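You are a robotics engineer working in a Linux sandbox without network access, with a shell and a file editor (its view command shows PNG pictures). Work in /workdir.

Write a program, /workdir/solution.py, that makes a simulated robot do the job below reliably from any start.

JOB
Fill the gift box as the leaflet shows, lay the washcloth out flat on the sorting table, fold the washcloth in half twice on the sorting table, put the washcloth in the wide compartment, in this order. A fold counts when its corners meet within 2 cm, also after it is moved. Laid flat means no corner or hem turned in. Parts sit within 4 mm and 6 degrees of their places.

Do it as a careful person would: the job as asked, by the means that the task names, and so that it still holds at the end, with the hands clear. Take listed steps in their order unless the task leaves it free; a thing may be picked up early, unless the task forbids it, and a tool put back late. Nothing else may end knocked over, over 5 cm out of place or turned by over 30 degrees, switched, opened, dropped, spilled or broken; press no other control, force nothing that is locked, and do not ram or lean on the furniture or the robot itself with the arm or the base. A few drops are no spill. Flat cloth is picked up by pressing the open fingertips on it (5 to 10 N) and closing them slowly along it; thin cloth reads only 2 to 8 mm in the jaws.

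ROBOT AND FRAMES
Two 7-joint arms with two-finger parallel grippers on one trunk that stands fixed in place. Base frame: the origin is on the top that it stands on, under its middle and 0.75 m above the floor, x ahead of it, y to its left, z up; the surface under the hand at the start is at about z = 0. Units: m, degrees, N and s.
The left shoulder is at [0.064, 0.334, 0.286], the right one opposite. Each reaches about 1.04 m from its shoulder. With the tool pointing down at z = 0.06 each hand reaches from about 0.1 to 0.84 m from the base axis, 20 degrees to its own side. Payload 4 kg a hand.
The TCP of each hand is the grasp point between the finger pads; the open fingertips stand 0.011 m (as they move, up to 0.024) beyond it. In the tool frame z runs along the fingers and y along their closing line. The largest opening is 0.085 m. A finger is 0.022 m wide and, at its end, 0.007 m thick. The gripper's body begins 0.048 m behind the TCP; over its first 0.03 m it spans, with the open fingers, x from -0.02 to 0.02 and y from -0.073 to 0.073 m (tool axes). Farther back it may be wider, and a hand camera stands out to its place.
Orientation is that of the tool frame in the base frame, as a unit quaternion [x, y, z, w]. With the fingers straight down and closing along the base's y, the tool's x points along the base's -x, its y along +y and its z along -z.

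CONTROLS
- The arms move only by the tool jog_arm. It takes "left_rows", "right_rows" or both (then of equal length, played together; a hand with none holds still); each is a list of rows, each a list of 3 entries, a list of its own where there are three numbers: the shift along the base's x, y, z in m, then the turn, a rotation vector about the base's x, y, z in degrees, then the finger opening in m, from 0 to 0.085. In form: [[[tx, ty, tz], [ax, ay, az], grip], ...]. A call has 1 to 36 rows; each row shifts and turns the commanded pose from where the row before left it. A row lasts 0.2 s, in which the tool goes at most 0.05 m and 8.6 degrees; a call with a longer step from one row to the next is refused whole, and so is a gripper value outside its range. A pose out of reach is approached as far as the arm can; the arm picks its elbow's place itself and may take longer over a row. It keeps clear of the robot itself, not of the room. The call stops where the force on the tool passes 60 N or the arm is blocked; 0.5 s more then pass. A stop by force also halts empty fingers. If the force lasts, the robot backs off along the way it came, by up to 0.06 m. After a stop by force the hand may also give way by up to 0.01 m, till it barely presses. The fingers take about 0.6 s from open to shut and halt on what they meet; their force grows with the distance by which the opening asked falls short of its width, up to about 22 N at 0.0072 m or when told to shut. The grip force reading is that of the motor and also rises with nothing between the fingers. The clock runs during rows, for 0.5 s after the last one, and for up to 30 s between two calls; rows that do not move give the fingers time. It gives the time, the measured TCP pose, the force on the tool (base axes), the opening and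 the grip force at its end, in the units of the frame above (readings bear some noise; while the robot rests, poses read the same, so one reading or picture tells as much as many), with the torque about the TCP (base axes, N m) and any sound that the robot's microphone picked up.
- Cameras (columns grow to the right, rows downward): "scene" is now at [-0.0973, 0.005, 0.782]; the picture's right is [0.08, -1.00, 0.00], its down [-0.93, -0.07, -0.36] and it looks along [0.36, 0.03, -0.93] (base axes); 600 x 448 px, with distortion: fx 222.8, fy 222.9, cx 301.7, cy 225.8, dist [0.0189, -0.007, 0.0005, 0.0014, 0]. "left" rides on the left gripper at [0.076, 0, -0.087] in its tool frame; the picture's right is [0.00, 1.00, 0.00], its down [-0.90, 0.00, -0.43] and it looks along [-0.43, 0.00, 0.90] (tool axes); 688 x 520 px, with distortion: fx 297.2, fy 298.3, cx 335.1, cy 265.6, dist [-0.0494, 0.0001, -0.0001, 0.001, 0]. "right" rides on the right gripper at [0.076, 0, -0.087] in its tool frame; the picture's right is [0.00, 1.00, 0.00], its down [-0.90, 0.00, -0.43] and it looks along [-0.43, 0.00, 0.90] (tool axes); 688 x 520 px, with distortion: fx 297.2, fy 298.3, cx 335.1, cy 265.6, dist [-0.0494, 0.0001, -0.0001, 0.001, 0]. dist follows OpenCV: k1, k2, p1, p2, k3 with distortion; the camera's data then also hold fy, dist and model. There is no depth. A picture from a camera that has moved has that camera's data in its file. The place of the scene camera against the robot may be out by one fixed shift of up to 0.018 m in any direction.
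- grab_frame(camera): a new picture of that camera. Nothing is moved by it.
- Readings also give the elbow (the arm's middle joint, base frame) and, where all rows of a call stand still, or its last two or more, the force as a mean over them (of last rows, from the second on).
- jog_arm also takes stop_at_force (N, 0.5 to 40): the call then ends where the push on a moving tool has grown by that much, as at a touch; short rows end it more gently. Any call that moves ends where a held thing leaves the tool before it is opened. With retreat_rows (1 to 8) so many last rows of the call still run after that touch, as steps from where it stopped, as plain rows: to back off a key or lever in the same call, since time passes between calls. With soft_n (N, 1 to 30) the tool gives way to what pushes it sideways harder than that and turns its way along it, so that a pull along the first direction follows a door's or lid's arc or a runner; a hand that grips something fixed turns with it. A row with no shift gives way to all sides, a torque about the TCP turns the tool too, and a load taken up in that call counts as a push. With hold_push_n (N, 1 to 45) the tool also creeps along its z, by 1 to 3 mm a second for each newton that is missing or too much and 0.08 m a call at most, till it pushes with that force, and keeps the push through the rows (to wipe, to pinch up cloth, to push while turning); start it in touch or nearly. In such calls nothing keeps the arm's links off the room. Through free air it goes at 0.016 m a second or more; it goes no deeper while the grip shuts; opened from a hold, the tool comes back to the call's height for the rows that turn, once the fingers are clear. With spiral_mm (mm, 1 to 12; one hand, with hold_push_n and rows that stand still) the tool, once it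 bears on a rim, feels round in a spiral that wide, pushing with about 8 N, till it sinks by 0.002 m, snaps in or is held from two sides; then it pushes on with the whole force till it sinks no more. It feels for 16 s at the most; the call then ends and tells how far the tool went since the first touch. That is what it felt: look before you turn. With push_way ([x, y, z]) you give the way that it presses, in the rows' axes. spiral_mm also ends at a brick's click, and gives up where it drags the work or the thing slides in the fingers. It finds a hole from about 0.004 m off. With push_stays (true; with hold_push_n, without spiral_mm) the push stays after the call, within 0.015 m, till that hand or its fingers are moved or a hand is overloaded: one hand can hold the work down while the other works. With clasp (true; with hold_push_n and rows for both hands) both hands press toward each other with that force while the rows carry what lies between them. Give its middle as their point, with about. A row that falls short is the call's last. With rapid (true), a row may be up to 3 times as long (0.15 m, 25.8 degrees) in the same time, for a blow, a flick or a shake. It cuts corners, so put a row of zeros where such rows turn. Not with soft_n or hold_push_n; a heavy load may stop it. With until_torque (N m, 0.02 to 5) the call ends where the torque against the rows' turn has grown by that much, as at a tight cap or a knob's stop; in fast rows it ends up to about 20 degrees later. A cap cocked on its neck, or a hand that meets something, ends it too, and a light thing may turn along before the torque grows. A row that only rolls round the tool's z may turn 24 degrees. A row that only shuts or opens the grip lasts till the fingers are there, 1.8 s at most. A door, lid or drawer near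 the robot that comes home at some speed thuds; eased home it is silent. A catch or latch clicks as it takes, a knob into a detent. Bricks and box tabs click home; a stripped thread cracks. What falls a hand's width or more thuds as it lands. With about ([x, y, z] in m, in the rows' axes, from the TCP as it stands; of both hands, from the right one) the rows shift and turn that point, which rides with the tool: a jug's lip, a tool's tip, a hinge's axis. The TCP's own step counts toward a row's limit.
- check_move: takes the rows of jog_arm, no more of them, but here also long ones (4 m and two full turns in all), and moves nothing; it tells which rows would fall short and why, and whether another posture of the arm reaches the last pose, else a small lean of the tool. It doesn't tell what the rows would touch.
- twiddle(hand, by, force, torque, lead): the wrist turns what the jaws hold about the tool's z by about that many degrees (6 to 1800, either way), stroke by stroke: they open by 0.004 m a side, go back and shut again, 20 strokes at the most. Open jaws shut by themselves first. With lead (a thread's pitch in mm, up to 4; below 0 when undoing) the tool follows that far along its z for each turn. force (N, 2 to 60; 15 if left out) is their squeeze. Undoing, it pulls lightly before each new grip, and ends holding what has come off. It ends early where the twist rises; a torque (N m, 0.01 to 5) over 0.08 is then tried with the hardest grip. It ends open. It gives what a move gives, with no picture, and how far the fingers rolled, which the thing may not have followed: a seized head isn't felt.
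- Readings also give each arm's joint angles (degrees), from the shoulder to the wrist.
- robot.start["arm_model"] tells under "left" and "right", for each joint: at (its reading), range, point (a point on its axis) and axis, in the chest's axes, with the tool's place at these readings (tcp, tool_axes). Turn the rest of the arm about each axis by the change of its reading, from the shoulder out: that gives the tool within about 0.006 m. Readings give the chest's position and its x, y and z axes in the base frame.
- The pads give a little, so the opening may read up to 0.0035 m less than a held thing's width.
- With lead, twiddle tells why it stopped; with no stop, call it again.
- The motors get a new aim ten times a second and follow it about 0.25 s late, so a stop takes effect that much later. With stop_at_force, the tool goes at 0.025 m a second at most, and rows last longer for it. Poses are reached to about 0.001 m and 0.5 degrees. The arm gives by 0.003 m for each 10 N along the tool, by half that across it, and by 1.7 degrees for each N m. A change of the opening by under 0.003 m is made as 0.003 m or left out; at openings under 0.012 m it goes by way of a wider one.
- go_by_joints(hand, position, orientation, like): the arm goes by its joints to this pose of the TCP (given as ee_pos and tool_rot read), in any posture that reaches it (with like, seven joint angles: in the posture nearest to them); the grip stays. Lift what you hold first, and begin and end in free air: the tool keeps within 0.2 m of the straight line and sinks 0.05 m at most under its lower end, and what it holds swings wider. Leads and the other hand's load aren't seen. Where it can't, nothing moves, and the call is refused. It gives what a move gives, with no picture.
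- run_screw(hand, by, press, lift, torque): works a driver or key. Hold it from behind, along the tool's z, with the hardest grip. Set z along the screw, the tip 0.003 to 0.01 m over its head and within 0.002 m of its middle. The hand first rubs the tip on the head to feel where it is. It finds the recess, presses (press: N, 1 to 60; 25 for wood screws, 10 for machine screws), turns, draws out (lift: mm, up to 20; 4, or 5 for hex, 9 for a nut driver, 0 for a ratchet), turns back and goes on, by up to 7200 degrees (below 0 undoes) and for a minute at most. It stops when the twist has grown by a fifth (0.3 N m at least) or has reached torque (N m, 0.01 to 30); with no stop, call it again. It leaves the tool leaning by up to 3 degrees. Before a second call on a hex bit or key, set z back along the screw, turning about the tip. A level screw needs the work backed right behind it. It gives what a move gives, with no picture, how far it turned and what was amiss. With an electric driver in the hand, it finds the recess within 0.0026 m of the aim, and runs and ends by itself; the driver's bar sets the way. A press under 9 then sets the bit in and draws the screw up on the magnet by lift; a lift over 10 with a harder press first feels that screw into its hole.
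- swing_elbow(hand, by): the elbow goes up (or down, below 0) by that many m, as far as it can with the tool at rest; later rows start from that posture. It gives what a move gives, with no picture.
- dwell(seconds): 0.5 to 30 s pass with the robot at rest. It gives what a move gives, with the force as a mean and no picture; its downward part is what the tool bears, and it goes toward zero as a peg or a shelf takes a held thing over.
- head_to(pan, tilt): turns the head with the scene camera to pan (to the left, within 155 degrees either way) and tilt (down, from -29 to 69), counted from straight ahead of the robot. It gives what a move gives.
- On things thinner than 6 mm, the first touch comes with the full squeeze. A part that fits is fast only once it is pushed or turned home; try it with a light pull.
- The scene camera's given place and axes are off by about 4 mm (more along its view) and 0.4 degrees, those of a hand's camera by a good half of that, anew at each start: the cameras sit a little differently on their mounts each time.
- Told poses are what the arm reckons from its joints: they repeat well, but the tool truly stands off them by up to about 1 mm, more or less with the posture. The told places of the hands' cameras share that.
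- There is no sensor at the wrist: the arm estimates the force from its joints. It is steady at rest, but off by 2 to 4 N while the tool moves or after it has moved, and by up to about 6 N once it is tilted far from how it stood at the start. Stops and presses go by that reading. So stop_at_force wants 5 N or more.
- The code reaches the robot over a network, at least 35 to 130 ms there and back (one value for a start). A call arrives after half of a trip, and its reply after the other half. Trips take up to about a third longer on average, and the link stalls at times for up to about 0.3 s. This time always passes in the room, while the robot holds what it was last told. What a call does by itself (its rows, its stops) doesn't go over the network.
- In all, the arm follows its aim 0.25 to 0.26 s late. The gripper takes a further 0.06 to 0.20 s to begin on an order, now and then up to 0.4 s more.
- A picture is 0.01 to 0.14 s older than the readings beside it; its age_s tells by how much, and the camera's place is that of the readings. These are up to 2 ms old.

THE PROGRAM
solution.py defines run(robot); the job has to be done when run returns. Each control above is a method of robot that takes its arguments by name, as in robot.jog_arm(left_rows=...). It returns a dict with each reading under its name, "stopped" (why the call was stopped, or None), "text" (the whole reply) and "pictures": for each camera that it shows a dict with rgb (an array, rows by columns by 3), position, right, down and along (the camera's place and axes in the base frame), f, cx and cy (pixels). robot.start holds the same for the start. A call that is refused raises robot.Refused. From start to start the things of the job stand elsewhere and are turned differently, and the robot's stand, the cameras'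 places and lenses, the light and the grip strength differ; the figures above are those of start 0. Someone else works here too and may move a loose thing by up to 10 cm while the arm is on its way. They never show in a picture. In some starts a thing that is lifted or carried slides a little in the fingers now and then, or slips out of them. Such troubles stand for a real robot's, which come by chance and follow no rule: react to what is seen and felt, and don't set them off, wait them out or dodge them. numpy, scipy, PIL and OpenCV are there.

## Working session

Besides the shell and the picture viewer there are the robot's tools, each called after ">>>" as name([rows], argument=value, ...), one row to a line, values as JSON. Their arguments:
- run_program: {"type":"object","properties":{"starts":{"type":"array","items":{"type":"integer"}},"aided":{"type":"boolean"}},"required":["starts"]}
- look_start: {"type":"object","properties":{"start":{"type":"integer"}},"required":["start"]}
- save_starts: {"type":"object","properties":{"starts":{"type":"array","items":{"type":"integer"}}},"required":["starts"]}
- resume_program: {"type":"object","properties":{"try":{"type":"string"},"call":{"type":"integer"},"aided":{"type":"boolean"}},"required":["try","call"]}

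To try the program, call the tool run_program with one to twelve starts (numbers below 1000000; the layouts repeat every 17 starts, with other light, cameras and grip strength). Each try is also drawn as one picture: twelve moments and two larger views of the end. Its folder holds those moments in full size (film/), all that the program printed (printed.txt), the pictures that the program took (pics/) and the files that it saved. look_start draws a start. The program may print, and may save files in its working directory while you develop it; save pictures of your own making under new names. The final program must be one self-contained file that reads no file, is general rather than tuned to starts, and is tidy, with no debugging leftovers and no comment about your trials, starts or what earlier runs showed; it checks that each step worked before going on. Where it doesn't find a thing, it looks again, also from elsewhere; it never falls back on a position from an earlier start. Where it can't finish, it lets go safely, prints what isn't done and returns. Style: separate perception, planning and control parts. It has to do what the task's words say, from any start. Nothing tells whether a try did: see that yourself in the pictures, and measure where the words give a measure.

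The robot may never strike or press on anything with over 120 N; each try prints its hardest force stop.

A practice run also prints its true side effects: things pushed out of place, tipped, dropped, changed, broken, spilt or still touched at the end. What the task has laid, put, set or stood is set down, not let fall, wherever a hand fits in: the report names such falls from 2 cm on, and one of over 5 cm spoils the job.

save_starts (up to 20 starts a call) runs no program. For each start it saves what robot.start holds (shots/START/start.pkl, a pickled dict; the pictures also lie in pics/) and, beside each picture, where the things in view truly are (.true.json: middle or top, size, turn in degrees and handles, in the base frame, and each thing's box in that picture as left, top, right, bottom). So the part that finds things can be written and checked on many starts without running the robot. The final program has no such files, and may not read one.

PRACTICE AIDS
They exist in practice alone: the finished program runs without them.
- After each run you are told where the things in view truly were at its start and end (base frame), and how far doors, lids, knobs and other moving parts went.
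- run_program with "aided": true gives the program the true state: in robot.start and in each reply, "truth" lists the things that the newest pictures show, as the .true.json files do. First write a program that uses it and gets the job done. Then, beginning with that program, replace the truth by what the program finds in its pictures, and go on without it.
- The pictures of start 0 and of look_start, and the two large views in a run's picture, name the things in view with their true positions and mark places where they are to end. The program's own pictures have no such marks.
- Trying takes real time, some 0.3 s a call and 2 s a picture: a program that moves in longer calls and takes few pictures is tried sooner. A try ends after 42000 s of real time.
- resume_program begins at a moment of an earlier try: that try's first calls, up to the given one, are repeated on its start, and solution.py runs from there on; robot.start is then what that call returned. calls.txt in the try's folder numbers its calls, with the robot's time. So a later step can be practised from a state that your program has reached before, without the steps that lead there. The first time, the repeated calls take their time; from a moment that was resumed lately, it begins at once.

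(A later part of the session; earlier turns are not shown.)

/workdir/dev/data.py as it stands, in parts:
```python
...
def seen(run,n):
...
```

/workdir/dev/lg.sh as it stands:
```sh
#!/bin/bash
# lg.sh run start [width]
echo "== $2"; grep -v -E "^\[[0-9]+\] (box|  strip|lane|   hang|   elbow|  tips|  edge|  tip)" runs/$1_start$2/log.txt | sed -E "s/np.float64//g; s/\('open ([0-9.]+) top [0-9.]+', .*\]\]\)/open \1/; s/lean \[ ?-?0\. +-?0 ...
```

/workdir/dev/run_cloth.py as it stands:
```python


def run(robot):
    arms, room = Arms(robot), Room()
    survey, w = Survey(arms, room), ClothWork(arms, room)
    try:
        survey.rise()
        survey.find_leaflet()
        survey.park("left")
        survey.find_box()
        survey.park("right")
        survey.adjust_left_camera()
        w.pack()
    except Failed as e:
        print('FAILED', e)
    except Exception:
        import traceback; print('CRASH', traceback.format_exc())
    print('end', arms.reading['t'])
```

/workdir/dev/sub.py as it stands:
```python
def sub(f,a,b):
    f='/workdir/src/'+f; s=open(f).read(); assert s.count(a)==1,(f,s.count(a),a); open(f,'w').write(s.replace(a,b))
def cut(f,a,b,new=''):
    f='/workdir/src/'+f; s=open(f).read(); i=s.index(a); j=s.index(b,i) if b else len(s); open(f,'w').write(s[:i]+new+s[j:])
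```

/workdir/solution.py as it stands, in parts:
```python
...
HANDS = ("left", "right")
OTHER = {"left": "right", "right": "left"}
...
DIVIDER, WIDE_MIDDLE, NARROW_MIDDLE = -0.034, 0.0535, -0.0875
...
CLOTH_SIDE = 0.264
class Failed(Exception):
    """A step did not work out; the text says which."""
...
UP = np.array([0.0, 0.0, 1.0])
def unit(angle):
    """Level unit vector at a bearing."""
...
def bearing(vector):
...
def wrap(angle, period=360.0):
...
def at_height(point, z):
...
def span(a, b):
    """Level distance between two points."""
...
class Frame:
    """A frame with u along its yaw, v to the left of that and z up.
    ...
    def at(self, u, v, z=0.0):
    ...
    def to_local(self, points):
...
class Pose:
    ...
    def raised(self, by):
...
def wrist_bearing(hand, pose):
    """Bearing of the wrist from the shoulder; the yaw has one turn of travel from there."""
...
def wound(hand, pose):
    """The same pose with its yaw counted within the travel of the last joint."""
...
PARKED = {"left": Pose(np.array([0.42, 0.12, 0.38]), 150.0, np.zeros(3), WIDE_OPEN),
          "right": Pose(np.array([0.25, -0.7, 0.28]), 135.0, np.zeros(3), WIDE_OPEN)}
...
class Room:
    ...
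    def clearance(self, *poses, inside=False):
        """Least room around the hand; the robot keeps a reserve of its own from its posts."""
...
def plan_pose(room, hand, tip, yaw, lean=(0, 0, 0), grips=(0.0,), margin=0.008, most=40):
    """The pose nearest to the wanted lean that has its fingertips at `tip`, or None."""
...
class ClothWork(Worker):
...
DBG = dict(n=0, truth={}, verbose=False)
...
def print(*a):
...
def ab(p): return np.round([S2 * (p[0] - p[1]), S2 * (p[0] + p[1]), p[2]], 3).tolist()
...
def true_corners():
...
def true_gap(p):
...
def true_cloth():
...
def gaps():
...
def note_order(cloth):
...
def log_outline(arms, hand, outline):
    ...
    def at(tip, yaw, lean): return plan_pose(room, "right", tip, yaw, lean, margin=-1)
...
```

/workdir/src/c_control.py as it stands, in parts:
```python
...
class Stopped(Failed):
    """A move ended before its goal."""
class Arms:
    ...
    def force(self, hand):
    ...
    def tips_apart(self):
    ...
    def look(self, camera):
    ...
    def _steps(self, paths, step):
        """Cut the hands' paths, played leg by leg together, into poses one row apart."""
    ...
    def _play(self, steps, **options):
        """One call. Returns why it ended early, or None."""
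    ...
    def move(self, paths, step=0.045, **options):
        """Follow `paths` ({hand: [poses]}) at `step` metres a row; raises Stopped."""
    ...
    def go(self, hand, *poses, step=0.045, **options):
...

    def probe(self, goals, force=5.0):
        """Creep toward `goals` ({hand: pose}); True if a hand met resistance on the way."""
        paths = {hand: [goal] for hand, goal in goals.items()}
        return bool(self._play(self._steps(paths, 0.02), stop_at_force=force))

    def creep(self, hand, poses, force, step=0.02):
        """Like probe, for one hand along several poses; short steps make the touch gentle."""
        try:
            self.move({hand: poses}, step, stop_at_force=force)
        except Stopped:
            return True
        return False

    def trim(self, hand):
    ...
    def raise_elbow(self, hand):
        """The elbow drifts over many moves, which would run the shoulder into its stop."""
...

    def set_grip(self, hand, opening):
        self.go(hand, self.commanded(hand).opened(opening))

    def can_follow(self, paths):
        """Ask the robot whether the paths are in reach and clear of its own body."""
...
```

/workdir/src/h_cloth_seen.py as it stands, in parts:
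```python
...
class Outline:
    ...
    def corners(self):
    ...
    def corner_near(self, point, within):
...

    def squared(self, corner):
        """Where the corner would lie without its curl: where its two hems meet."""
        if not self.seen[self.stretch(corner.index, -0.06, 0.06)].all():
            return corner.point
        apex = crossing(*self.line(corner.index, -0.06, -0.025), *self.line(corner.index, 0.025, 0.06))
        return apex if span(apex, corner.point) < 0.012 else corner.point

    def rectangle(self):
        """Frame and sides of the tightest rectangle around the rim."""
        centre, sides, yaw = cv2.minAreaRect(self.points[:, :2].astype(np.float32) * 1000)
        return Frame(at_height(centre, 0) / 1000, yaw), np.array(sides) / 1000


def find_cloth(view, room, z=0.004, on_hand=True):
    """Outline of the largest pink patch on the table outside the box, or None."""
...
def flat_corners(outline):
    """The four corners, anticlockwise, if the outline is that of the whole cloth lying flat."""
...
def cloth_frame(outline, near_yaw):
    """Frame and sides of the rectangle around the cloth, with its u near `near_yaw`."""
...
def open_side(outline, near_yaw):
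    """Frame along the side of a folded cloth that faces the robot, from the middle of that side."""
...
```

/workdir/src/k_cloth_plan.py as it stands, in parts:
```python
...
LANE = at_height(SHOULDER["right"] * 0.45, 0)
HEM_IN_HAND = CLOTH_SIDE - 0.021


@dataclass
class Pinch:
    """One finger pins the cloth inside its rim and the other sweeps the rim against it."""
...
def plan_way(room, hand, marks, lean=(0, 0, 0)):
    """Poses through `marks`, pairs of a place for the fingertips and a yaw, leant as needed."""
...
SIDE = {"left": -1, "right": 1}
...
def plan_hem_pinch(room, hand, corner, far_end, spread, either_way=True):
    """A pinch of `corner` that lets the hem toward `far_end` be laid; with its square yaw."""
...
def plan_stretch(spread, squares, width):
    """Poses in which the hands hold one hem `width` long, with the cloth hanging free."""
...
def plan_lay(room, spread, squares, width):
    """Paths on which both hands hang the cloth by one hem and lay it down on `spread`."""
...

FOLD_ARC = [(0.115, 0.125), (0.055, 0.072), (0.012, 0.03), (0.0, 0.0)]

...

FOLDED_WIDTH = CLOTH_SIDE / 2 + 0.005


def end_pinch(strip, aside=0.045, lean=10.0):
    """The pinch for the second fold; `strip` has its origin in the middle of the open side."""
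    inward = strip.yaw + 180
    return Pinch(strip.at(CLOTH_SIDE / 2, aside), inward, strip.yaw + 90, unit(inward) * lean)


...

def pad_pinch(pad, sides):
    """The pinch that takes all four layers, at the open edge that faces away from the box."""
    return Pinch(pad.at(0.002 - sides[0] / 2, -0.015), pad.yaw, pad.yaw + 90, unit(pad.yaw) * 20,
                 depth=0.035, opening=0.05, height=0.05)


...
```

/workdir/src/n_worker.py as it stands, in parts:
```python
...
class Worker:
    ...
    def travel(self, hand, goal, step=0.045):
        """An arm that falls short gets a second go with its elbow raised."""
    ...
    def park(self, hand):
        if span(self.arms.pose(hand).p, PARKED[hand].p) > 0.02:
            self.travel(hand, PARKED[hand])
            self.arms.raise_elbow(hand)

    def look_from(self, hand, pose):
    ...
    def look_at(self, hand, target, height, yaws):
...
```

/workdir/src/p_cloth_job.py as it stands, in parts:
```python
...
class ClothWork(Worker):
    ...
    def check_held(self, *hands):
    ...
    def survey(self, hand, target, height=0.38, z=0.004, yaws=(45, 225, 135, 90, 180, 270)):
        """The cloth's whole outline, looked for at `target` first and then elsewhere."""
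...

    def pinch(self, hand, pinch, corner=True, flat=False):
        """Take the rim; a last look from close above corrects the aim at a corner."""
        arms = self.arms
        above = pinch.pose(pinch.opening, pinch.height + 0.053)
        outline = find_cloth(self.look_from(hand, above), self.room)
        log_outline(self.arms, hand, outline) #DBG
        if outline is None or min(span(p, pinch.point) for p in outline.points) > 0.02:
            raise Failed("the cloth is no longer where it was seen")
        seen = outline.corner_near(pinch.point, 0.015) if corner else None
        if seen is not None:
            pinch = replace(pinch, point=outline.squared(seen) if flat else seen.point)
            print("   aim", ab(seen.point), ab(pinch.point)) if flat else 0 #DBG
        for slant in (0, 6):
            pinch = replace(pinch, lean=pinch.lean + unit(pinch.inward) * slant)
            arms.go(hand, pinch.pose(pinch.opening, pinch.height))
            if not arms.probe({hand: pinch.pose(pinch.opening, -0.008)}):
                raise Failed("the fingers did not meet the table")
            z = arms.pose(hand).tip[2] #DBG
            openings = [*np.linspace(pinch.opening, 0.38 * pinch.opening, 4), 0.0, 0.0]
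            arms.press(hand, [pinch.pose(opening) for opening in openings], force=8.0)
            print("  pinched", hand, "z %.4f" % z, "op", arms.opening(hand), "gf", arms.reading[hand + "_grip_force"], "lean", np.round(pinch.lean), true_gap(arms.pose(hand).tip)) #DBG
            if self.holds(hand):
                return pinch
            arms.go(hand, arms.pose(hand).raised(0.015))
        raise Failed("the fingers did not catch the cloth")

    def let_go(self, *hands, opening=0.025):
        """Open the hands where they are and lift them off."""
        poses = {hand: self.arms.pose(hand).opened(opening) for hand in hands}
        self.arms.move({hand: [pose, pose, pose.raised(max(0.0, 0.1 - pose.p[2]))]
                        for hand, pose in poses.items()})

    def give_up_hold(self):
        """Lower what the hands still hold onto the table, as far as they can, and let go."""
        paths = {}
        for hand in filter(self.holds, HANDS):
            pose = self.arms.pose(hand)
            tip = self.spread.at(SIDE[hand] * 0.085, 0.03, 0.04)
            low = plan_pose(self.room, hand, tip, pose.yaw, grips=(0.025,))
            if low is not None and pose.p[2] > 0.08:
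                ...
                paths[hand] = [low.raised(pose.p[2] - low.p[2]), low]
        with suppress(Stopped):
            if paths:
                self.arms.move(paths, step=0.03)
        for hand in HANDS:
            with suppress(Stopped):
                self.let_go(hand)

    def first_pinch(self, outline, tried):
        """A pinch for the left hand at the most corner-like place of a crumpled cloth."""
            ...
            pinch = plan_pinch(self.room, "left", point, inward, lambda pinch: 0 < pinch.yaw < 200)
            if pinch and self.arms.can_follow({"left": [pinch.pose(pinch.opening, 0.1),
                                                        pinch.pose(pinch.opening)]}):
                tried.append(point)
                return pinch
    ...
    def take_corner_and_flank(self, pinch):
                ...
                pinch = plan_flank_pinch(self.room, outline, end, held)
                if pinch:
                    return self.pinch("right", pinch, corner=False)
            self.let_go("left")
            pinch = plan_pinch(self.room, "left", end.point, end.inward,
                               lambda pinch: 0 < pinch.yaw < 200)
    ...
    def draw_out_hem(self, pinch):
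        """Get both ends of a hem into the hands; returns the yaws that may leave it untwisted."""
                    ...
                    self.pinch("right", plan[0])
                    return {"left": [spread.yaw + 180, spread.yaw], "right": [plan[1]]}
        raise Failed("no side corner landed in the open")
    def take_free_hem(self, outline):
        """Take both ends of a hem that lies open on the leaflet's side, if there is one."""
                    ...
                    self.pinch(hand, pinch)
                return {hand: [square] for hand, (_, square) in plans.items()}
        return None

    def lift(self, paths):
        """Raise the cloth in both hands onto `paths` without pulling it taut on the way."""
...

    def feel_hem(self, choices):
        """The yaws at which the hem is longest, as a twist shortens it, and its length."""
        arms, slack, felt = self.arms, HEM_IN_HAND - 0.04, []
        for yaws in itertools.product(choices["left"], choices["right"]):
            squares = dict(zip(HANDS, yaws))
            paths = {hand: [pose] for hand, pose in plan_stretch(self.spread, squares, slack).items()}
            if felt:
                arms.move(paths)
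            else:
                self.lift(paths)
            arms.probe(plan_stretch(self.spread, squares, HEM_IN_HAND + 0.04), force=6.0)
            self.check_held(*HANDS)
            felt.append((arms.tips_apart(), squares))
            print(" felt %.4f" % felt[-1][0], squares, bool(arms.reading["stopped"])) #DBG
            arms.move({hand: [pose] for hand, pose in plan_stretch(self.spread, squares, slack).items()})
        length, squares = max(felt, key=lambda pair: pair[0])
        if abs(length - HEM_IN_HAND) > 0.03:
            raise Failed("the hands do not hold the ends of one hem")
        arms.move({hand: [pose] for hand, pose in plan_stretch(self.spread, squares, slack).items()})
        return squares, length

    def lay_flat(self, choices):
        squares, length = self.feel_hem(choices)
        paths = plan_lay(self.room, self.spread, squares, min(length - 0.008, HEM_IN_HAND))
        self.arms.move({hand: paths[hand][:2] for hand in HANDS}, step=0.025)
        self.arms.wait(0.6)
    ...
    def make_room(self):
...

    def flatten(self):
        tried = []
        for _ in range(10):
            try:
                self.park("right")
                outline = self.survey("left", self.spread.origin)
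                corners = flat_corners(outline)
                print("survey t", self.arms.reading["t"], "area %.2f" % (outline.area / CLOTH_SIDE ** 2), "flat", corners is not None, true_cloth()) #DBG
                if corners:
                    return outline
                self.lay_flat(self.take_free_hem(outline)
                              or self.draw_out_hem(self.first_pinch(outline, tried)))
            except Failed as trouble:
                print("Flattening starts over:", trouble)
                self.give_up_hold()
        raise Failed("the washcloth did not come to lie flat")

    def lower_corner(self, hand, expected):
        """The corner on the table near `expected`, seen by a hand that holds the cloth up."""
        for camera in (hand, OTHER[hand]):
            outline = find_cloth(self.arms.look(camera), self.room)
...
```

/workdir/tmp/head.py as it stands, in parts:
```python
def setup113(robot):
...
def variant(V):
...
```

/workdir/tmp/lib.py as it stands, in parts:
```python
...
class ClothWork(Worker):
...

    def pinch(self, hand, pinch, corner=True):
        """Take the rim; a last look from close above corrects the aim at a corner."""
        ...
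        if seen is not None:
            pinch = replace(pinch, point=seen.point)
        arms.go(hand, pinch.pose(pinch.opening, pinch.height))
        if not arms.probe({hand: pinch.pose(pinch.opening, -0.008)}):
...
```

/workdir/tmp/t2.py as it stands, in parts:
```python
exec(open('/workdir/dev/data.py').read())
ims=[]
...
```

```bash
cd /workdir && cp -r src /tmp/src_ctx8 && cat > tmp/ed.py <<'EOF'
import sys; sys.path.insert(0,'/workdir/dev')
from sub import *
cut('h_cloth_seen.py','    def squared(self, corner):','    def rectangle(self):')

# control
sub('c_control.py','''        paths = {hand: [goal] for hand, goal in goals.items()}
        return bool(self._play(self._steps(paths, 0.02), stop_at_force=force))

    def creep(self, hand, poses, force, step=0.02):
        """Like probe, for one hand along several poses; short steps make the touch gentle."""
        try:
            self.move({hand: poses}, step, stop_at_force=force)
        except Stopped:
            return True
        return False
''','''        return self._feel({hand: [goal] for hand, goal in goals.items()}, force, step)

    def creep(self, hand, poses, force, step=0.02):
        """Like probe, for one hand along several poses."""
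        return self._feel({hand: poses}, force, step)

    def _feel(self, paths, force, step):
        try:
            self.move(paths, step, stop_at_force=force)
        except Stopped:
            if not self.reading["stopped"]:
                raise
            return True
        return False
''')
sub('c_control.py','''    def probe(self, goals, force=5.0):
        """Creep toward `goals` ({hand: pose}); True if a hand met resistance on the way."""''','''    def probe(self, goals, force=5.0, step=0.02):
        """Creep toward `goals` ({hand: pose}); True if a hand met resistance on the way."""''')
sub('c_control.py','''    def set_grip(self, hand, opening):''','''    def unwind(self, hand, pose):
        """Go to `pose` by the joints if the arm has rolled over; only for hands in free air."""
        there = math.dist(self.pose(hand).p, pose.p) < self.ARRIVED
        if there and abs(self.reading[hand + "_joint angles"][2]) < 45:
            return
        sign, way = (1 if hand == "right" else -1), wrist_bearing(hand, pose)
        print("   unwind", hand, self.reading[hand + "_joint angles"]) #DBG
        try:
            self.reading = self.robot.go_by_joints(
                hand=hand, position=pose.p.tolist(),
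                orientation=Rotation.from_matrix(pose.rot).as_quat().tolist(),
                like=[sign * way, 18, 0, 93, 0, 71, sign * (pose.yaw - way - 180)])
        except self.robot.Refused as refusal:
            raise Stopped(str(refusal)) from refusal
        print("   ->", self.reading[hand + "_joint angles"]) #DBG
        self.yaw[hand] = pose.yaw
        self.aim[hand] = self.pose(hand)

    def set_grip(self, hand, opening):''')
sub('n_worker.py','''        if span(self.arms.pose(hand).p, PARKED[hand].p) > 0.02:
            self.travel(hand, PARKED[hand])
            self.arms.raise_elbow(hand)
''','''        arms = self.arms
        if span(arms.pose(hand).p, PARKED[hand].p) < 0.02:
            return
        try:
            self.travel(hand, PARKED[hand])
        except Stopped:
            if self.room.clearance(arms.pose(hand)) < 0.1 or arms.pose(hand).p[2] < 0.2:
                raise
        arms.raise_elbow(hand)
        arms.unwind(hand, PARKED[hand])
''')

# planning
cut('k_cloth_plan.py','FOLD_ARC = [','FOLDED_WIDTH = ','''def plan_far_pinches(room, outline, near_yaw):
    """Frame of the flat cloth and, for each hand, a far corner's pinch and square yaw; or None."""
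    cloth, half = cloth_frame(outline, near_yaw)[0], CLOTH_SIDE / 2
    far = {hand: outline.corner_near(cloth.at(side * half, half), 0.04) for hand, side in SIDE.items()}
    if None in far.values():
        return None
    plans = {hand: plan_hem_pinch(room, hand, far[hand], far[OTHER[hand]].point, cloth, False)
             for hand in HANDS}
    return (cloth, plans) if all(plans.values()) else None


def plan_draw_back(room, cloth, strip, squares):
    """Paths that lift the far hem, draw the cloth onto `strip` and bring the hem half way back."""
    half, width = CLOTH_SIDE / 2, HEM_IN_HAND - 0.008
    hem, turn = strip.to_local(cloth.at(0, half))[1], strip.yaw - cloth.yaw
    return {hand: plan_way(room, hand, [
        (cloth.at(side * (width - 0.008) / 2, half - 0.017, 0.03), squares[hand] - 35 * side),
        (strip.at(side * (width - 0.004) / 2, hem - 0.012, 0.055), squares[hand] + turn - 25 * side),
        (strip.at(side * width / 2, 0.172, 0.14), squares[hand] + turn + 5 * side),
        (strip.at(side * width / 2, 0.11, 0.125), squares[hand] + turn + 20 * side)])
        for hand, side in SIDE.items()}


@dataclass
class Landing:
    """Where a held rim is to be set down: the pinch to undo there, and the way it comes from."""
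    pinch: Pinch
    z: float
    back: float

    def approach(self, room, hand):
        tip = self.pinch.pose(0.0, self.z).tip
        return plan_way(room, hand, [(tip + unit(self.back) * along + UP * above, self.pinch.yaw)
                                     for along, above in ((0.05, 0.072), (0.012, 0.036), (0.004, 0.022))])

    def poses(self, room, hand, openings):
        """The hand at each opening; the inner finger stays put, so that it drags nothing."""
        clear = plan_pose(room, hand, self.pinch.pose(0.0, self.z).tip, self.pinch.yaw,
                          grips=(0.0, max(openings)), margin=0.004)
        if clear is None:
            raise Failed("no room to set the fold down")
        return [replace(self.pinch, lean=clear.lean).pose(opening, self.z) for opening in openings]


def first_fold_landings(lower):
    """Both far corners go onto the near ones in `lower`, a little toward the second fold's end.

    The layer that ends up inside the second fold takes a shorter way round than the outer one.
    """
    hem = Frame(at_height((lower["left"] + lower["right"]) / 2, 0),
                bearing(lower["right"] - lower["left"]))
    return {hand: Landing(Pinch(hem.at(side * (CLOTH_SIDE / 2 + 0.004) - TUNE["ahead"], 0),
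                                hem.yaw + 90 + 45 * side, hem.yaw + 180 + 45 * side, np.zeros(3), TUNE["r1"]),
                          TUNE["z1"], hem.yaw + 90) for hand, side in SIDE.items()}


def second_fold_landings(lower, yaw):
    point = Frame(at_height(lower["left"], 0), yaw).at(0, END_PINCH_ASIDE)
    return {"left": Landing(Pinch(point, yaw, yaw + 90, np.zeros(3), TUNE["r2"]), TUNE["z2"], yaw)}


def plan_pat(room, hand, corner, inward, z, yaw):
    """Poses in which the shut fingers roll the curl out of a corner, or None."""
    poses = [plan_pose(room, hand, at_height(corner + unit(inward) * inside, z + above), yaw, margin=0.004)
             for inside, above in ((0.036, 0.04), (0.03, 0.012), (0.006, 0.0), (0.006, 0.05))]
    return poses if all(poses) else None


END_PINCH_ASIDE = 0.065
TUNE = dict(ahead=0.008, r1=0.027, z1=0.010, r2=0.043, z2=0.02, pat1=0.006, pat2=0.014, pat3=0.024)
''')
sub('k_cloth_plan.py','''def end_pinch(strip, aside=0.045, lean=10.0):''','''def end_pinch(strip):''')
sub('k_cloth_plan.py','''strip.at(CLOTH_SIDE / 2, aside), inward, strip.yaw + 90, unit(inward) * lean)''','''strip.at(CLOTH_SIDE / 2, END_PINCH_ASIDE), inward, strip.yaw + 90, unit(inward) * 10)''')
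cut('k_cloth_plan.py','def pad_pinch(pad, sides):',None,'''def spine_pinch(pad, sides):
    """The pinch that takes all four layers at the second fold, which faces the box."""
    inward = pad.yaw + 180
    pinch = Pinch(pad.at(sides[0] / 2, 0), inward, pad.yaw + 90, unit(inward) * 15,
                  depth=0.045, opening=0.059, height=0.05)
    return replace(pinch, yaw=wound("right", pinch.pose(0.0)).yaw)


def plan_stow(room, pad, pinch):
    """Poses that lift the pad and draw it over the box's rim, taut, into the wide compartment."""
    box, start = room.box, pinch.pose(0.0).tip
    yaw = pinch.yaw + wrap(box.yaw - pad.yaw)
    marks = [(start + unit(pad.yaw) * along + UP * z, pinch.yaw, pinch.lean)
             for along, z in ((0.0, 0.05), (0.0, 0.11), (0.03, 0.17))]
    marks += [(box.at(u, WIDE_MIDDLE, z), yaw, unit(box.yaw) * -15) for u, z in (
        (-0.1, 0.165), (-0.07, 0.15), (-0.055, 0.125), (-0.02, 0.095), (0.015, 0.06), (0.034, 0.035))]
    poses = [plan_pose(room, "right", *mark, margin=-1) for mark in marks]
    if not all(poses):
        raise Failed("the wide compartment is out of reach")
    return poses
''')

# job
sub('p_cloth_job.py','corner=True, flat=False):','corner=True):')
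sub('p_cloth_job.py','''point=outline.squared(seen) if flat else seen.point)
            print("   aim", ab(seen.point), ab(pinch.point)) if flat else 0 #DBG
''','''point=seen.point)
''')
sub('p_cloth_job.py','''        self.arms.move({hand: [pose, pose, pose.raised(max(0.0, 0.1 - pose.p[2]))]
                        for hand, pose in poses.items()})
''','''        with suppress(Stopped):
            self.arms.move({hand: [pose, pose, pose.raised(max(0.0, 0.1 - pose.p[2]))]
                            for hand, pose in poses.items()})
''')
sub('p_cloth_job.py','''            with suppress(Stopped):
                self.let_go(hand)
''','''            self.let_go(hand)
''')
sub('p_cloth_job.py','''                if pinch:
                    return self.pinch("right", pinch, corner=False)
            self.let_go("left")
''','''                if pinch and self.gets_at("right", pinch):
                    return self.pinch("right", pinch, corner=False)
            self.park("right")
            self.let_go("left")
''')
sub('p_cloth_job.py','''            if pinch and self.arms.can_follow({"left": [pinch.pose(pinch.opening, 0.1),
                                                        pinch.pose(pinch.opening)]}):
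''','''            if pinch and self.gets_at("left", pinch):
''')
sub('p_cloth_job.py','''    def pinch(self, hand, pinch, corner=True):''','''    def gets_at(self, hand, pinch):
        return self.arms.can_follow({hand: [pinch.pose(pinch.opening, z) for z in (0.1, 0.0)]})

    def pinch(self, hand, pinch, corner=True):''')
sub('p_cloth_job.py','''{"left": [spread.yaw + 180, spread.yaw], "right": [plan[1]]}''','''[{"left": spread.yaw + turn, "right": plan[1]} for turn in (0, 180)]''')
sub('p_cloth_job.py','''                return {hand: [square] for hand, (_, square) in plans.items()}
        return None
''','''                squares = {hand: square for hand, (_, square) in plans.items()}
                self.lift({hand: [pose] for hand, pose in plan_stretch(self.spread, squares, SLACK_HEM).items()})
                return squares, span(left.point, right.point) - CLOTH_SIDE + HEM_IN_HAND
        return None
''')
cut('p_cloth_job.py','    def feel_hem(self, choices):','        paths = plan_lay(','''    def feel_hem(self, choices):
        """The yaws at which the hem is longest, as a twist shortens it, and its length."""
        arms, felt = self.arms, []

        def slack(squares):
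            return {hand: [pose] for hand, pose in plan_stretch(self.spread, squares, SLACK_HEM).items()}

        self.lift(slack(choices[0]))
        for squares in choices:
            arms.move(slack(squares))
            met = arms.probe(plan_stretch(self.spread, squares, HEM_IN_HAND + 0.008), 6.0, step=0.0015)
            self.check_held(*HANDS)
            felt.append((arms.tips_apart() - 0.004 * len(felt), squares))
            print(" felt %.4f" % arms.tips_apart(), squares, met) #DBG
            arms.move(slack(squares))
            if not met:
                break
        length, squares = max(felt, key=lambda pair: pair[0])
        if length < HEM_IN_HAND - 0.03:
            raise Failed("the hands do not hold the ends of one hem")
        arms.move(slack(squares))
        return squares, length

    def lay_flat(self, squares, length):
''')
sub('p_cloth_job.py','min(length - 0.008, HEM_IN_HAND))','min(length - 0.005, HEM_IN_HAND))')
sub('k_cloth_plan.py','HEM_IN_HAND = CLOTH_SIDE - 0.021\n','HEM_IN_HAND = CLOTH_SIDE - 0.021\nSLACK_HEM = HEM_IN_HAND - 0.04\n')
cut('p_cloth_job.py','    def flatten(self):','    def lower_corner(','''    def flatten(self):
        """Returns the flat cloth's frame and the pinches at its far corners."""
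        tried, relaid = [], False
        for _ in range(14):
            try:
                self.park("right")
                outline = self.survey("left", self.spread.origin)
                print("survey t", self.arms.reading["t"], "area %.2f" % (outline.area / CLOTH_SIDE ** 2), "flat", flat_corners(outline) is not None, true_cloth()) #DBG
                plan = flat_corners(outline) and plan_far_pinches(self.room, outline, self.spread.yaw)
                if plan:
                    return plan
                hem = None if relaid else self.take_free_hem(outline)
                relaid = hem is not None
                self.lay_flat(*(hem or self.feel_hem(self.draw_out_hem(self.first_pinch(outline, tried)))))
            except Failed as trouble:
                print("Flattening starts over:", trouble)
                self.give_up_hold()
        raise Failed("the washcloth did not come to lie flat")

''')
cut('p_cloth_job.py','    def lower_corner(',None,'''    def corner_below(self, cameras, expected, within, flaw):
        """The corner on the table near `expected`, seen by a hand that holds the cloth up."""
        for camera in cameras:
            outline = find_cloth(self.arms.look(camera), self.room)
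            log_outline(self.arms, camera, outline) #DBG
            near = [corner.point for corner in outline.corners if corner.flaw < flaw
                    and span(corner.point, expected) < within] if outline else []
            if near:
                print("   lower", camera, ab(min(near, key=lambda point: span(point, expected)) - expected), true_gap(min(near, key=lambda point: span(point, expected)))) #DBG
                return min(near, key=lambda point: span(point, expected))
        return None

    def fold_onto(self, expected, landings_at):
        """Set the held rim down by the corners near `expected`, which may creep till the last."""
        arms, room = self.arms, self.room
        self.check_held(*expected)
        lower = {hand: self.corner_below((hand, OTHER[hand]), point, 0.06, 2) for hand, point in expected.items()}
        if any(point is None for point in lower.values()):
            raise Failed("the corner to fold onto is not in sight")
        arms.move({hand: landing.approach(room, hand) for hand, landing in landings_at(lower).items()},
                  step=0.02)
        self.check_held(*expected)
        for hand in expected:
            point = self.corner_below((hand,), lower[hand], 0.02, 1)
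            lower[hand] = lower[hand] if point is None else point
        paths = {hand: landing.poses(room, hand, (0.0, 0.012, 0.022, 0.03, 0.03))
                 for hand, landing in landings_at(lower).items()}
        arms.move({hand: path[:1] for hand, path in paths.items()}, step=0.012)
        arms.move({hand: path[1:] + [path[-1].raised(0.02), path[-1].raised(0.08)]
                   for hand, path in paths.items()})
        return lower

    def pat(self, hand, corner, inward, z):
        poses = plan_pat(self.room, hand, corner, inward, z, self.arms.pose(hand).yaw)
        self.arms.look(hand); print("   before pat", gaps(), poses is not None) #DBG
        if poses:
            self.travel(hand, poses[0])
            self.arms.go(hand, *poses[1:3], step=0.01)
            print("   pat F", self.arms.force(hand)) #DBG
            self.arms.go(hand, poses[3], step=0.02)

    def fold_first(self, cloth, plans):
        """Both hands take the far hem, draw the cloth away from the robot and fold it toward it."""
        note_order(cloth) #DBG
        for hand, (pinch, _) in plans.items():
            self.pinch(hand, pinch)
        squares = {hand: square for hand, (_, square) in plans.items()}
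        self.arms.move(plan_draw_back(self.room, cloth, self.strip, squares), step=0.02)
        lower = self.fold_onto({hand: self.strip.at(side * CLOTH_SIDE / 2, 0) for hand, side in SIDE.items()},
                               first_fold_landings)
        for hand, landing in first_fold_landings(lower).items():
            self.pat(hand, landing.pinch.point, landing.pinch.inward, TUNE["pat1"])

    def fold_second(self, outline):
        """The left hand takes the end near the box, draws the cloth on and folds it back."""
        strip, half = open_side(outline, self.strip.yaw), CLOTH_SIDE / 2
        pinch = self.pinch("left", end_pinch(strip), corner=False)
        marks = [(strip.at(half + along, END_PINCH_ASIDE, z), pinch.yaw)
                 for along, z in ((-0.025, 0.05), (0.015, 0.135), (-0.04, 0.125))]
        self.arms.go("left", *plan_way(self.room, "left", marks, pinch.lean), step=0.02)
        lower = self.fold_onto({"left": strip.at(-0.04, 0)},
                               lambda lower: second_fold_landings(lower, strip.yaw))
        self.pat("left", lower["left"], strip.yaw + 45, TUNE["pat2"])

    def check_fold(self, target, z, most):
        """The folded cloth's outline. Corners that miss each other make it longer or wider."""
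        self.park("right")
        outline = self.survey("left", target, 0.26, z)
        _, sides = cloth_frame(outline, self.strip.yaw)
        print("  FOLD rect", np.round(sides, 4), "area %.4f" % outline.area, gaps()) #DBG
        if (sides > most).any():
            raise Failed("the corners do not meet")
        return outline

    def stow(self, outline):
        arms = self.arms
        pad, sides = cloth_frame(outline, self.strip.yaw)
        self.park("left")
        pinch = self.pinch("right", spine_pinch(pad, sides), corner=False)
        poses = plan_stow(self.room, pad, pinch)
        arms.go("right", *poses[:3], step=0.02)
        self.check_held("right")
        arms.go("right", *poses[3:6], step=0.02)
        arms.go("right", *poses[6:], step=0.012)
        self.check_held("right")
        self.let_go("right", opening=0.04)
        self.look_at("right", self.room.box.at(0, WIDE_MIDDLE), 0.25, (45, 135, 225))
        print("  STOWED", gaps(), np.round(self.room.box.to_local(true_corners()[DBG["order"][0]]), 3).tolist()) #DBG

    def pack(self):
        self.make_room()
        for _ in range(3):
            cloth, plans = self.flatten()
            try:
                self.fold_first(cloth, plans)
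                self.fold_second(self.check_fold(self.strip.at(0, 0.065), 0.012, (0.295, 0.155)))
                return self.stow(self.check_fold(self.strip.at(0.05, 0.065), 0.02, (0.165, 0.165)))
            except Failed as trouble:
                print("Folding starts over:", trouble)
                self.give_up_hold()
        raise Failed("the washcloth is not folded and packed")

''')
EOF
python3 tmp/ed.py && grep -n "probe\|creep" src/o_box_job.py && python3 dev/build.py dev/run_cloth.py && python3 -m pyflakes solution.py 2>&1 | head
```

```text
79:        if arms.probe({"right": pose}, force=8.0):
113:            arms.creep("right", [seat], 7.0, 0.02 if part.colour else 0.0018)
139:        if arms.creep("right", [first] + entry, force=7.0) and not part.colour:
158:        arms.probe({"right": grasp.pose(start)}, force=7.0)
python3.13: No module named pyflakes
```

```bash
cd /workdir && cat > tmp/r5.py <<'EOF'

def run(robot):
    arms, room, w = setup113(robot)
    try: w.pack()
    except Exception:
        import traceback; print('CRASH', traceback.format_exc())
EOF
cat tmp/head.py tmp/r5.py | python3 dev/build.py -
```

```text
(no output)
```

>>> resume_program(try="046_start113", call=96, aided=true)

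```text
start 113: the program ran to its end; ended at 292 s after 61 calls; force stops 0; side effects: none; picture: runs/061_start113/film.png
truly, at the start (base frame, m): long strip middle [0.566, -0.481, 0.028], turned -45.0 degrees; short strip middle [0.495, -0.552, 0.028], turned -45.0 degrees; short strip middle [0.53, -0.516, 0.028], turned -45.0 degrees; pink jar middle [0.453, -0.598, 0.04], turned -7.0 degrees; yellow jar middle [0.453, -0.704, 0.04], turned -57.0 degrees; green jar middle [0.4, -0.544, 0.04], turned -32.0 degrees; purple jar middle [0.346, -0.598, 0.04], turned -107.0 degrees; orange jar middle [0.525, -0.655, 0.04], turned -140.0 degrees; blue jar middle [0.4, -0.651, 0.04], turned -82.0 degrees; washcloth middle [0.112, -0.118, 0.021], its own corners [[0.148, -0.15, 0.003], [0.105, -0.043, 0.007], [0.041, -0.136, 0.032], [0.122, -0.224, 0.003]], 28% lying open; sorting table top [0.362, -0.189, 0.0], turned -45.0 degrees; wide compartment top [0.365, -0.381, 0.01], turned -45.0 degrees; gift leaflet middle [0.394, -0.023, 0.133], turned -41.0 degrees; gift box middle [0.327, -0.419, 0.031], turned -45.0 degrees
truly, at the end (base frame, m): long strip middle [0.566, -0.481, 0.028], turned -45.0 degrees; short strip middle [0.495, -0.552, 0.028], turned -45.0 degrees; short strip middle [0.53, -0.516, 0.028], turned -45.0 degrees; pink jar middle [0.453, -0.598, 0.04], turned -8.0 degrees; green jar middle [0.4, -0.544, 0.04], turned -33.0 degrees; purple jar middle [0.346, -0.598, 0.04], turned -107.0 degrees; orange jar middle [0.525, -0.655, 0.04], turned -140.0 degrees; blue jar middle [0.4, -0.651, 0.04], turned -82.0 degrees; washcloth middle [0.368, -0.389, 0.023], its own corners [[0.276, -0.386, 0.02], [0.282, -0.391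, 0.015], [0.285, -0.396, 0.04], [0.275, -0.379, 0.024]], 26% lying open; sorting table top [0.362, -0.189, 0.0], turned -45.0 degrees; wide compartment top [0.365, -0.381, 0.01], turned -45.0 degrees; gift box middle [0.327, -0.419, 0.031], turned -45.0 degrees; gift board middle [0.407, -0.499, 0.01], turned -45.0 degrees; gift leaflet middle [0.394, -0.023, 0.133], turned -41.0 degrees
truly, parts that move: left drawer of the table slides from 0 (shut) to 310 (open) mm: 0 at the start, 0 to 0 on the way, 0 at the end
```

```bash
cd /workdir && dev/lg.sh 061 113 220
```

```text
== 113
[1] survey t 199.2 area 1.02 flat True open 1.00
[2] pinched left z 0.0050 op 0.0023 gf 45.0 c0:26mm
[3] pinched right z 0.0039 op 0.0027 gf 44.9 c3:26mm
[4] lower left [0.008, 0.012, 0.004] c1:3mm
[5] lower right [0.01, 0.014, 0.004] c2:3mm
[6] lower left [0.001, 0.002, 0.0] c1:1mm
[7] lower right [0.002, -0.0, 0.0] c2:2mm
[8] before pat gap3d 0.026 xy 0.014 top 0.025 W [-4, -4, 15] E [-13, 5, 25] True
[8] pat F [-1.2 -0.3 -0.2]
[9] before pat gap3d 0.026 xy 0.014 top 0.025 W [-4, -5, 14] E [-13, 5, 25] True
[9] pat F [0.9 1.7 2.9]
[10] FOLD rect [0.2767 0.1333] area 0.0355 gap3d 0.020 xy 0.009 top 0.021 W [-4, -5, 14] E [-9, 2, 21]
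[11] pinched left z 0.0056 op 0.0066 gf 19.8 lean [-7. 7. 0.] c3:65mm
[12] lower left [0.009, -0.002, 0.004] c0:8mm
[13] lower left [0.003, -0.001, 0.0] c0:4mm
[14] before pat gap3d 0.028 xy 0.015 top 0.038 [[0, 0, 5], [-4, -5, 11], [-10, 2, 11], [5, 3, 32]] True
[14] pat F [0.6 0.1 1.2]
[15] FOLD rect [0.1407 0.1387] area 0.0178 gap3d 0.024 xy 0.013 top 0.037 [[0, 0, 5], [-4, -5, 11], [-11, 1, 11], [2, 2, 29]]
[15] unwind left [62.5, 16.3, 45.5, 78.1, -11.6, 90.3, 12.0]
[15] -> [30.3, 14.1, 0.0, 76.7, 0.1, 89.2, -0.4]
[16] pinched right z 0.0100 op 0.0133 gf 44.5 lean [-12. 10. 0.] c2:104mm
[17] STOWED gap3d 0.026 xy 0.020 top 0.045 [[0, 0, 15], [-8, -1, 20], [-14, 3, 24], [6, -1, 40]] [-0.052, -0.012, 0.015]
```

```bash
cd /workdir && python3 dev/mont.py tmp/m.jpg 2 1.0 runs/061_start113/v010.png runs/061_start113/v015.png runs/061_start113/v017.png runs/061_start113/v014.png
```

```text
(no output)
```

View /workdir/tmp/m.jpg

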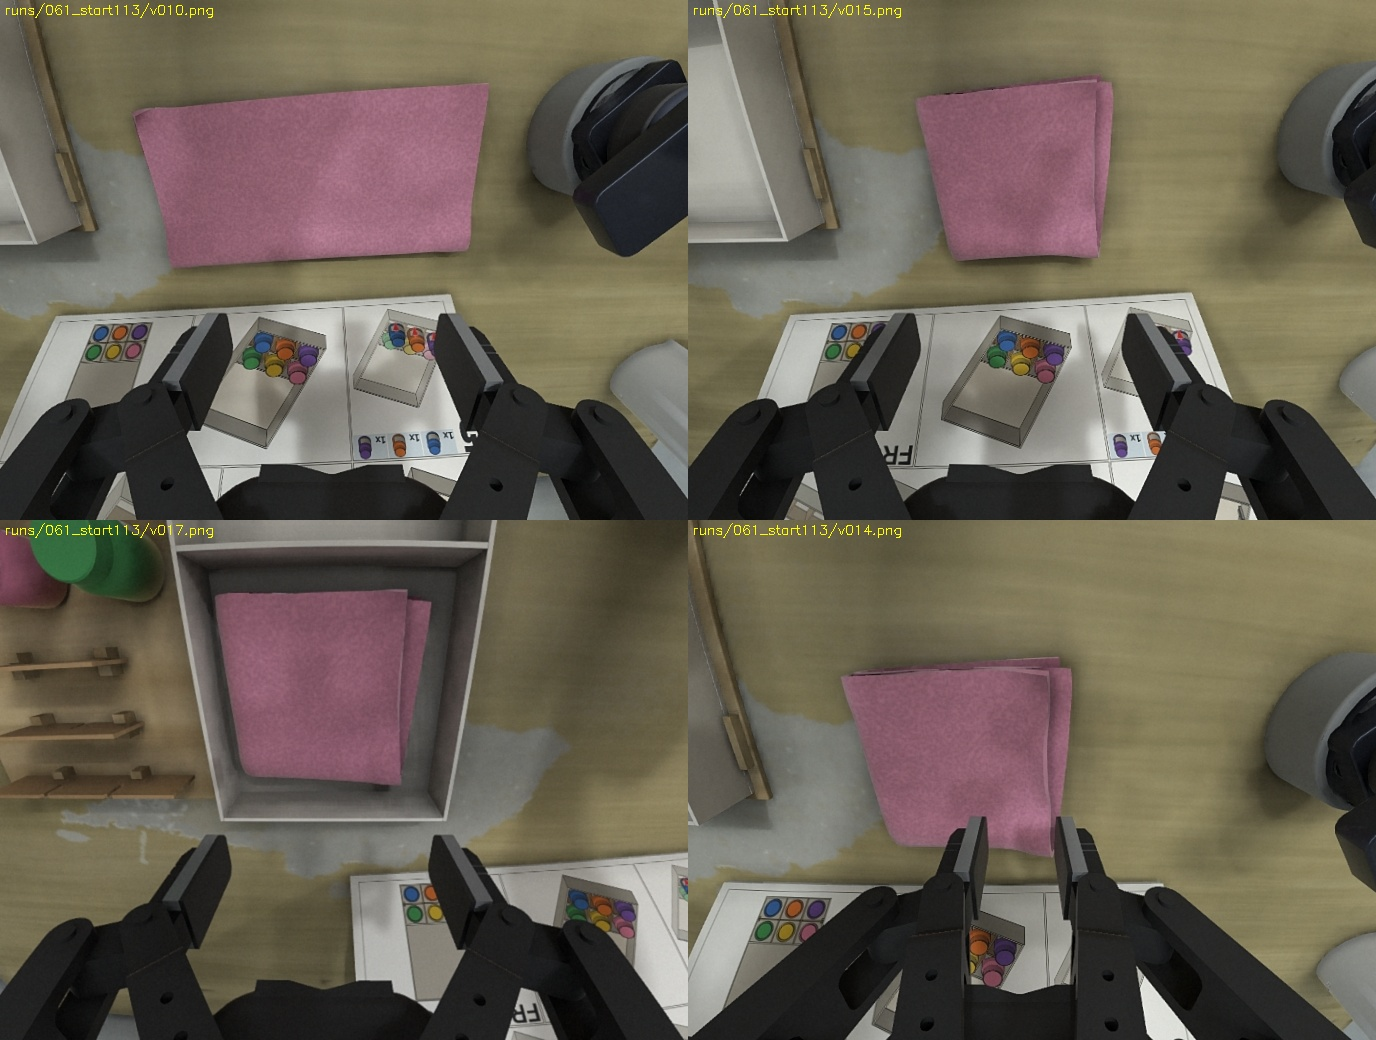

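```bash
cd /workdir && cat > tmp/ed.py <<'EOF'
import sys; sys.path.insert(0,'/workdir/dev')
from sub import *
sub('k_cloth_plan.py','''hem.yaw + 90 + 45 * side, hem.yaw + 180 + 45 * side, np.zeros(3), TUNE["r1"]),''','''hem.yaw + 90 + 45 * side, hem.yaw + 180 + 45 * side, unit(hem.yaw + 90 + 45 * side) * TUNE["l1"], TUNE["r1"]),''')
sub('k_cloth_plan.py','''yaw, yaw + 90, np.zeros(3), TUNE["r2"])''','''yaw, yaw + 90, unit(yaw) * TUNE["l2"], TUNE["r2"])''')
sub('k_cloth_plan.py','''TUNE = dict(''','''TUNE = dict(l1=0, l2=0, ''')
cut('k_cloth_plan.py','''        tip = self.pinch.pose(0.0, self.z).tip
        return plan_way(''','''    def poses(self''','''        tip = self.pinch.pose(0.0, self.z).tip
        poses = [plan_pose(room, hand, tip + unit(self.back) * along + UP * above, self.pinch.yaw, self.pinch.lean * share)
                 for along, above, share in ((0.05, 0.072, 0.3), (0.012, 0.036, 0.7), (0.004, 0.022, 1))]
        if not all(poses):
            raise Failed("no room to set the fold down")
        print("   leans", hand, [ab(p.lean) for p in poses]) #DBG
        return poses

''')
sub('k_cloth_plan.py','''self.pinch.pose(0.0, self.z).tip, self.pinch.yaw,
                          grips''','''self.pinch.pose(0.0, self.z).tip, self.pinch.yaw, self.pinch.lean,
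                          grips''')
sub('p_cloth_job.py','''        if poses:
            self.travel(hand, poses[0])
            self.arms.go(hand, *poses[1:3]''','''        if poses and z:
            self.travel(hand, poses[0])
            self.arms.go(hand, *poses[1:3]''')
EOF
python3 tmp/ed.py; echo 0 > tmp/count; cat > tmp/r5.py <<'EOF'

def run(robot):
    arms, room, w = setup113(robot)
    TUNE.update(variant([dict(l1=30, z1=0.02, r1=0.032, l2=30, z2=0.03, pat1=0, pat2=0), dict(l1=0, z1=0.03, r1=0.03, l2=0, z2=0.04, pat1=0, pat2=0)]))
    try: w.pack()
    except Exception:
        import traceback; print('CRASH', traceback.format_exc())
EOF
cat tmp/head.py tmp/r5.py | python3 dev/build.py -
```

```text
(no output)
```

>>> resume_program(try="046_start113", call=96, aided=true)

```text
start 113: the program ran to its end; ended at 279 s after 52 calls; force stops 0; side effects: none; picture: runs/062_start113/film.png
truly, at the start (base frame, m): long strip middle [0.566, -0.481, 0.028], turned -45.0 degrees; short strip middle [0.495, -0.552, 0.028], turned -45.0 degrees; short strip middle [0.53, -0.516, 0.028], turned -45.0 degrees; pink jar middle [0.453, -0.598, 0.04], turned -7.0 degrees; yellow jar middle [0.453, -0.704, 0.04], turned -57.0 degrees; green jar middle [0.4, -0.544, 0.04], turned -32.0 degrees; purple jar middle [0.346, -0.598, 0.04], turned -107.0 degrees; orange jar middle [0.525, -0.655, 0.04], turned -140.0 degrees; blue jar middle [0.4, -0.651, 0.04], turned -82.0 degrees; washcloth middle [0.112, -0.118, 0.021], its own corners [[0.148, -0.15, 0.003], [0.105, -0.043, 0.007], [0.041, -0.136, 0.032], [0.122, -0.224, 0.003]], 28% lying open; sorting table top [0.362, -0.189, 0.0], turned -45.0 degrees; wide compartment top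 [0.365, -0.381, 0.01], turned -45.0 degrees; gift leaflet middle [0.394, -0.023, 0.133], turned -41.0 degrees; gift box middle [0.327, -0.419, 0.031], turned -45.0 degrees
truly, at the end (base frame, m): long strip middle [0.566, -0.481, 0.028], turned -45.0 degrees; short strip middle [0.495, -0.552, 0.028], turned -45.0 degrees; short strip middle [0.53, -0.516, 0.028], turned -45.0 degrees; pink jar middle [0.453, -0.598, 0.04], turned -8.0 degrees; yellow jar middle [0.453, -0.704, 0.04], turned -58.0 degrees; green jar middle [0.4, -0.544, 0.04], turned -33.0 degrees; purple jar middle [0.346, -0.598, 0.04], turned -107.0 degrees; orange jar middle [0.525, -0.655, 0.04], turned -140.0 degrees; blue jar middle [0.4, -0.651, 0.04], turned -82.0 degrees; washcloth middle [0.37, -0.388, 0.022], its own corners [[0.278, -0.38, 0.02], [0.278, -0.385, 0.016], [0.289, -0.403, 0.04], [0.281, -0.38, 0.026]], 27% lying open; sorting table top [0.362, -0.189, 0.0], turned -45.0 degrees; wide compartment top [0.365, -0.381, 0.01], turned -45.0 degrees; gift box middle [0.327, -0.419, 0.031], turned -45.0 degrees; gift board middle [0.407, -0.499, 0.01], turned -45.0 degrees; gift leaflet middle [0.394, -0.023, 0.133], turned -41.0 degrees
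truly, parts that move: left drawer of the table slides from 0 (shut) to 310 (open) mm: 0 at the start, 0 to 0 on the way, 0 at the end
```

>>> resume_program(try="046_start113", call=96, aided=true)

```text
start 113: the program ran to its end; ended at 278 s after 52 calls; force stops 0; side effects: none; picture: runs/063_start113/film.png
truly, at the start (base frame, m): long strip middle [0.566, -0.481, 0.028], turned -45.0 degrees; short strip middle [0.495, -0.552, 0.028], turned -45.0 degrees; short strip middle [0.53, -0.516, 0.028], turned -45.0 degrees; pink jar middle [0.453, -0.598, 0.04], turned -7.0 degrees; yellow jar middle [0.453, -0.704, 0.04], turned -57.0 degrees; green jar middle [0.4, -0.544, 0.04], turned -32.0 degrees; purple jar middle [0.346, -0.598, 0.04], turned -107.0 degrees; orange jar middle [0.525, -0.655, 0.04], turned -140.0 degrees; blue jar middle [0.4, -0.651, 0.04], turned -82.0 degrees; washcloth middle [0.112, -0.118, 0.021], its own corners [[0.148, -0.15, 0.003], [0.105, -0.043, 0.007], [0.041, -0.136, 0.032], [0.122, -0.224, 0.003]], 28% lying open; sorting table top [0.362, -0.189, 0.0], turned -45.0 degrees; wide compartment top [0.365, -0.381, 0.01], turned -45.0 degrees; gift leaflet middle [0.394, -0.023, 0.133], turned -41.0 degrees; gift box middle [0.327, -0.419, 0.031], turned -45.0 degrees
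truly, at the end (base frame, m): long strip middle [0.566, -0.481, 0.028], turned -45.0 degrees; short strip middle [0.495, -0.552, 0.028], turned -45.0 degrees; short strip middle [0.53, -0.516, 0.028], turned -45.0 degrees; pink jar middle [0.453, -0.598, 0.04], turned -7.0 degrees; yellow jar middle [0.453, -0.704, 0.04], turned -57.0 degrees; green jar middle [0.4, -0.544, 0.04], turned -32.0 degrees; purple jar middle [0.346, -0.598, 0.04], turned -107.0 degrees; orange jar middle [0.525, -0.655, 0.04], turned -140.0 degrees; blue jar middle [0.4, -0.651, 0.04], turned -82.0 degrees; washcloth middle [0.367, -0.386, 0.023], its own corners [[0.28, -0.403, 0.016], [0.294, -0.401, 0.013], [0.279, -0.388, 0.036], [0.27, -0.38, 0.013]], 28% lying open; sorting table top [0.362, -0.189, 0.0], turned -45.0 degrees; wide compartment top [0.365, -0.381, 0.01], turned -45.0 degrees; gift box middle [0.327, -0.419, 0.031], turned -45.0 degrees; gift board middle [0.407, -0.499, 0.01], turned -45.0 degrees; gift leaflet middle [0.394, -0.023, 0.133], turned -41.0 degrees
truly, parts that move: left drawer of the table slides from 0 (shut) to 310 (open) mm: 0 at the start, 0 to 0 on the way, 0 at the end
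```

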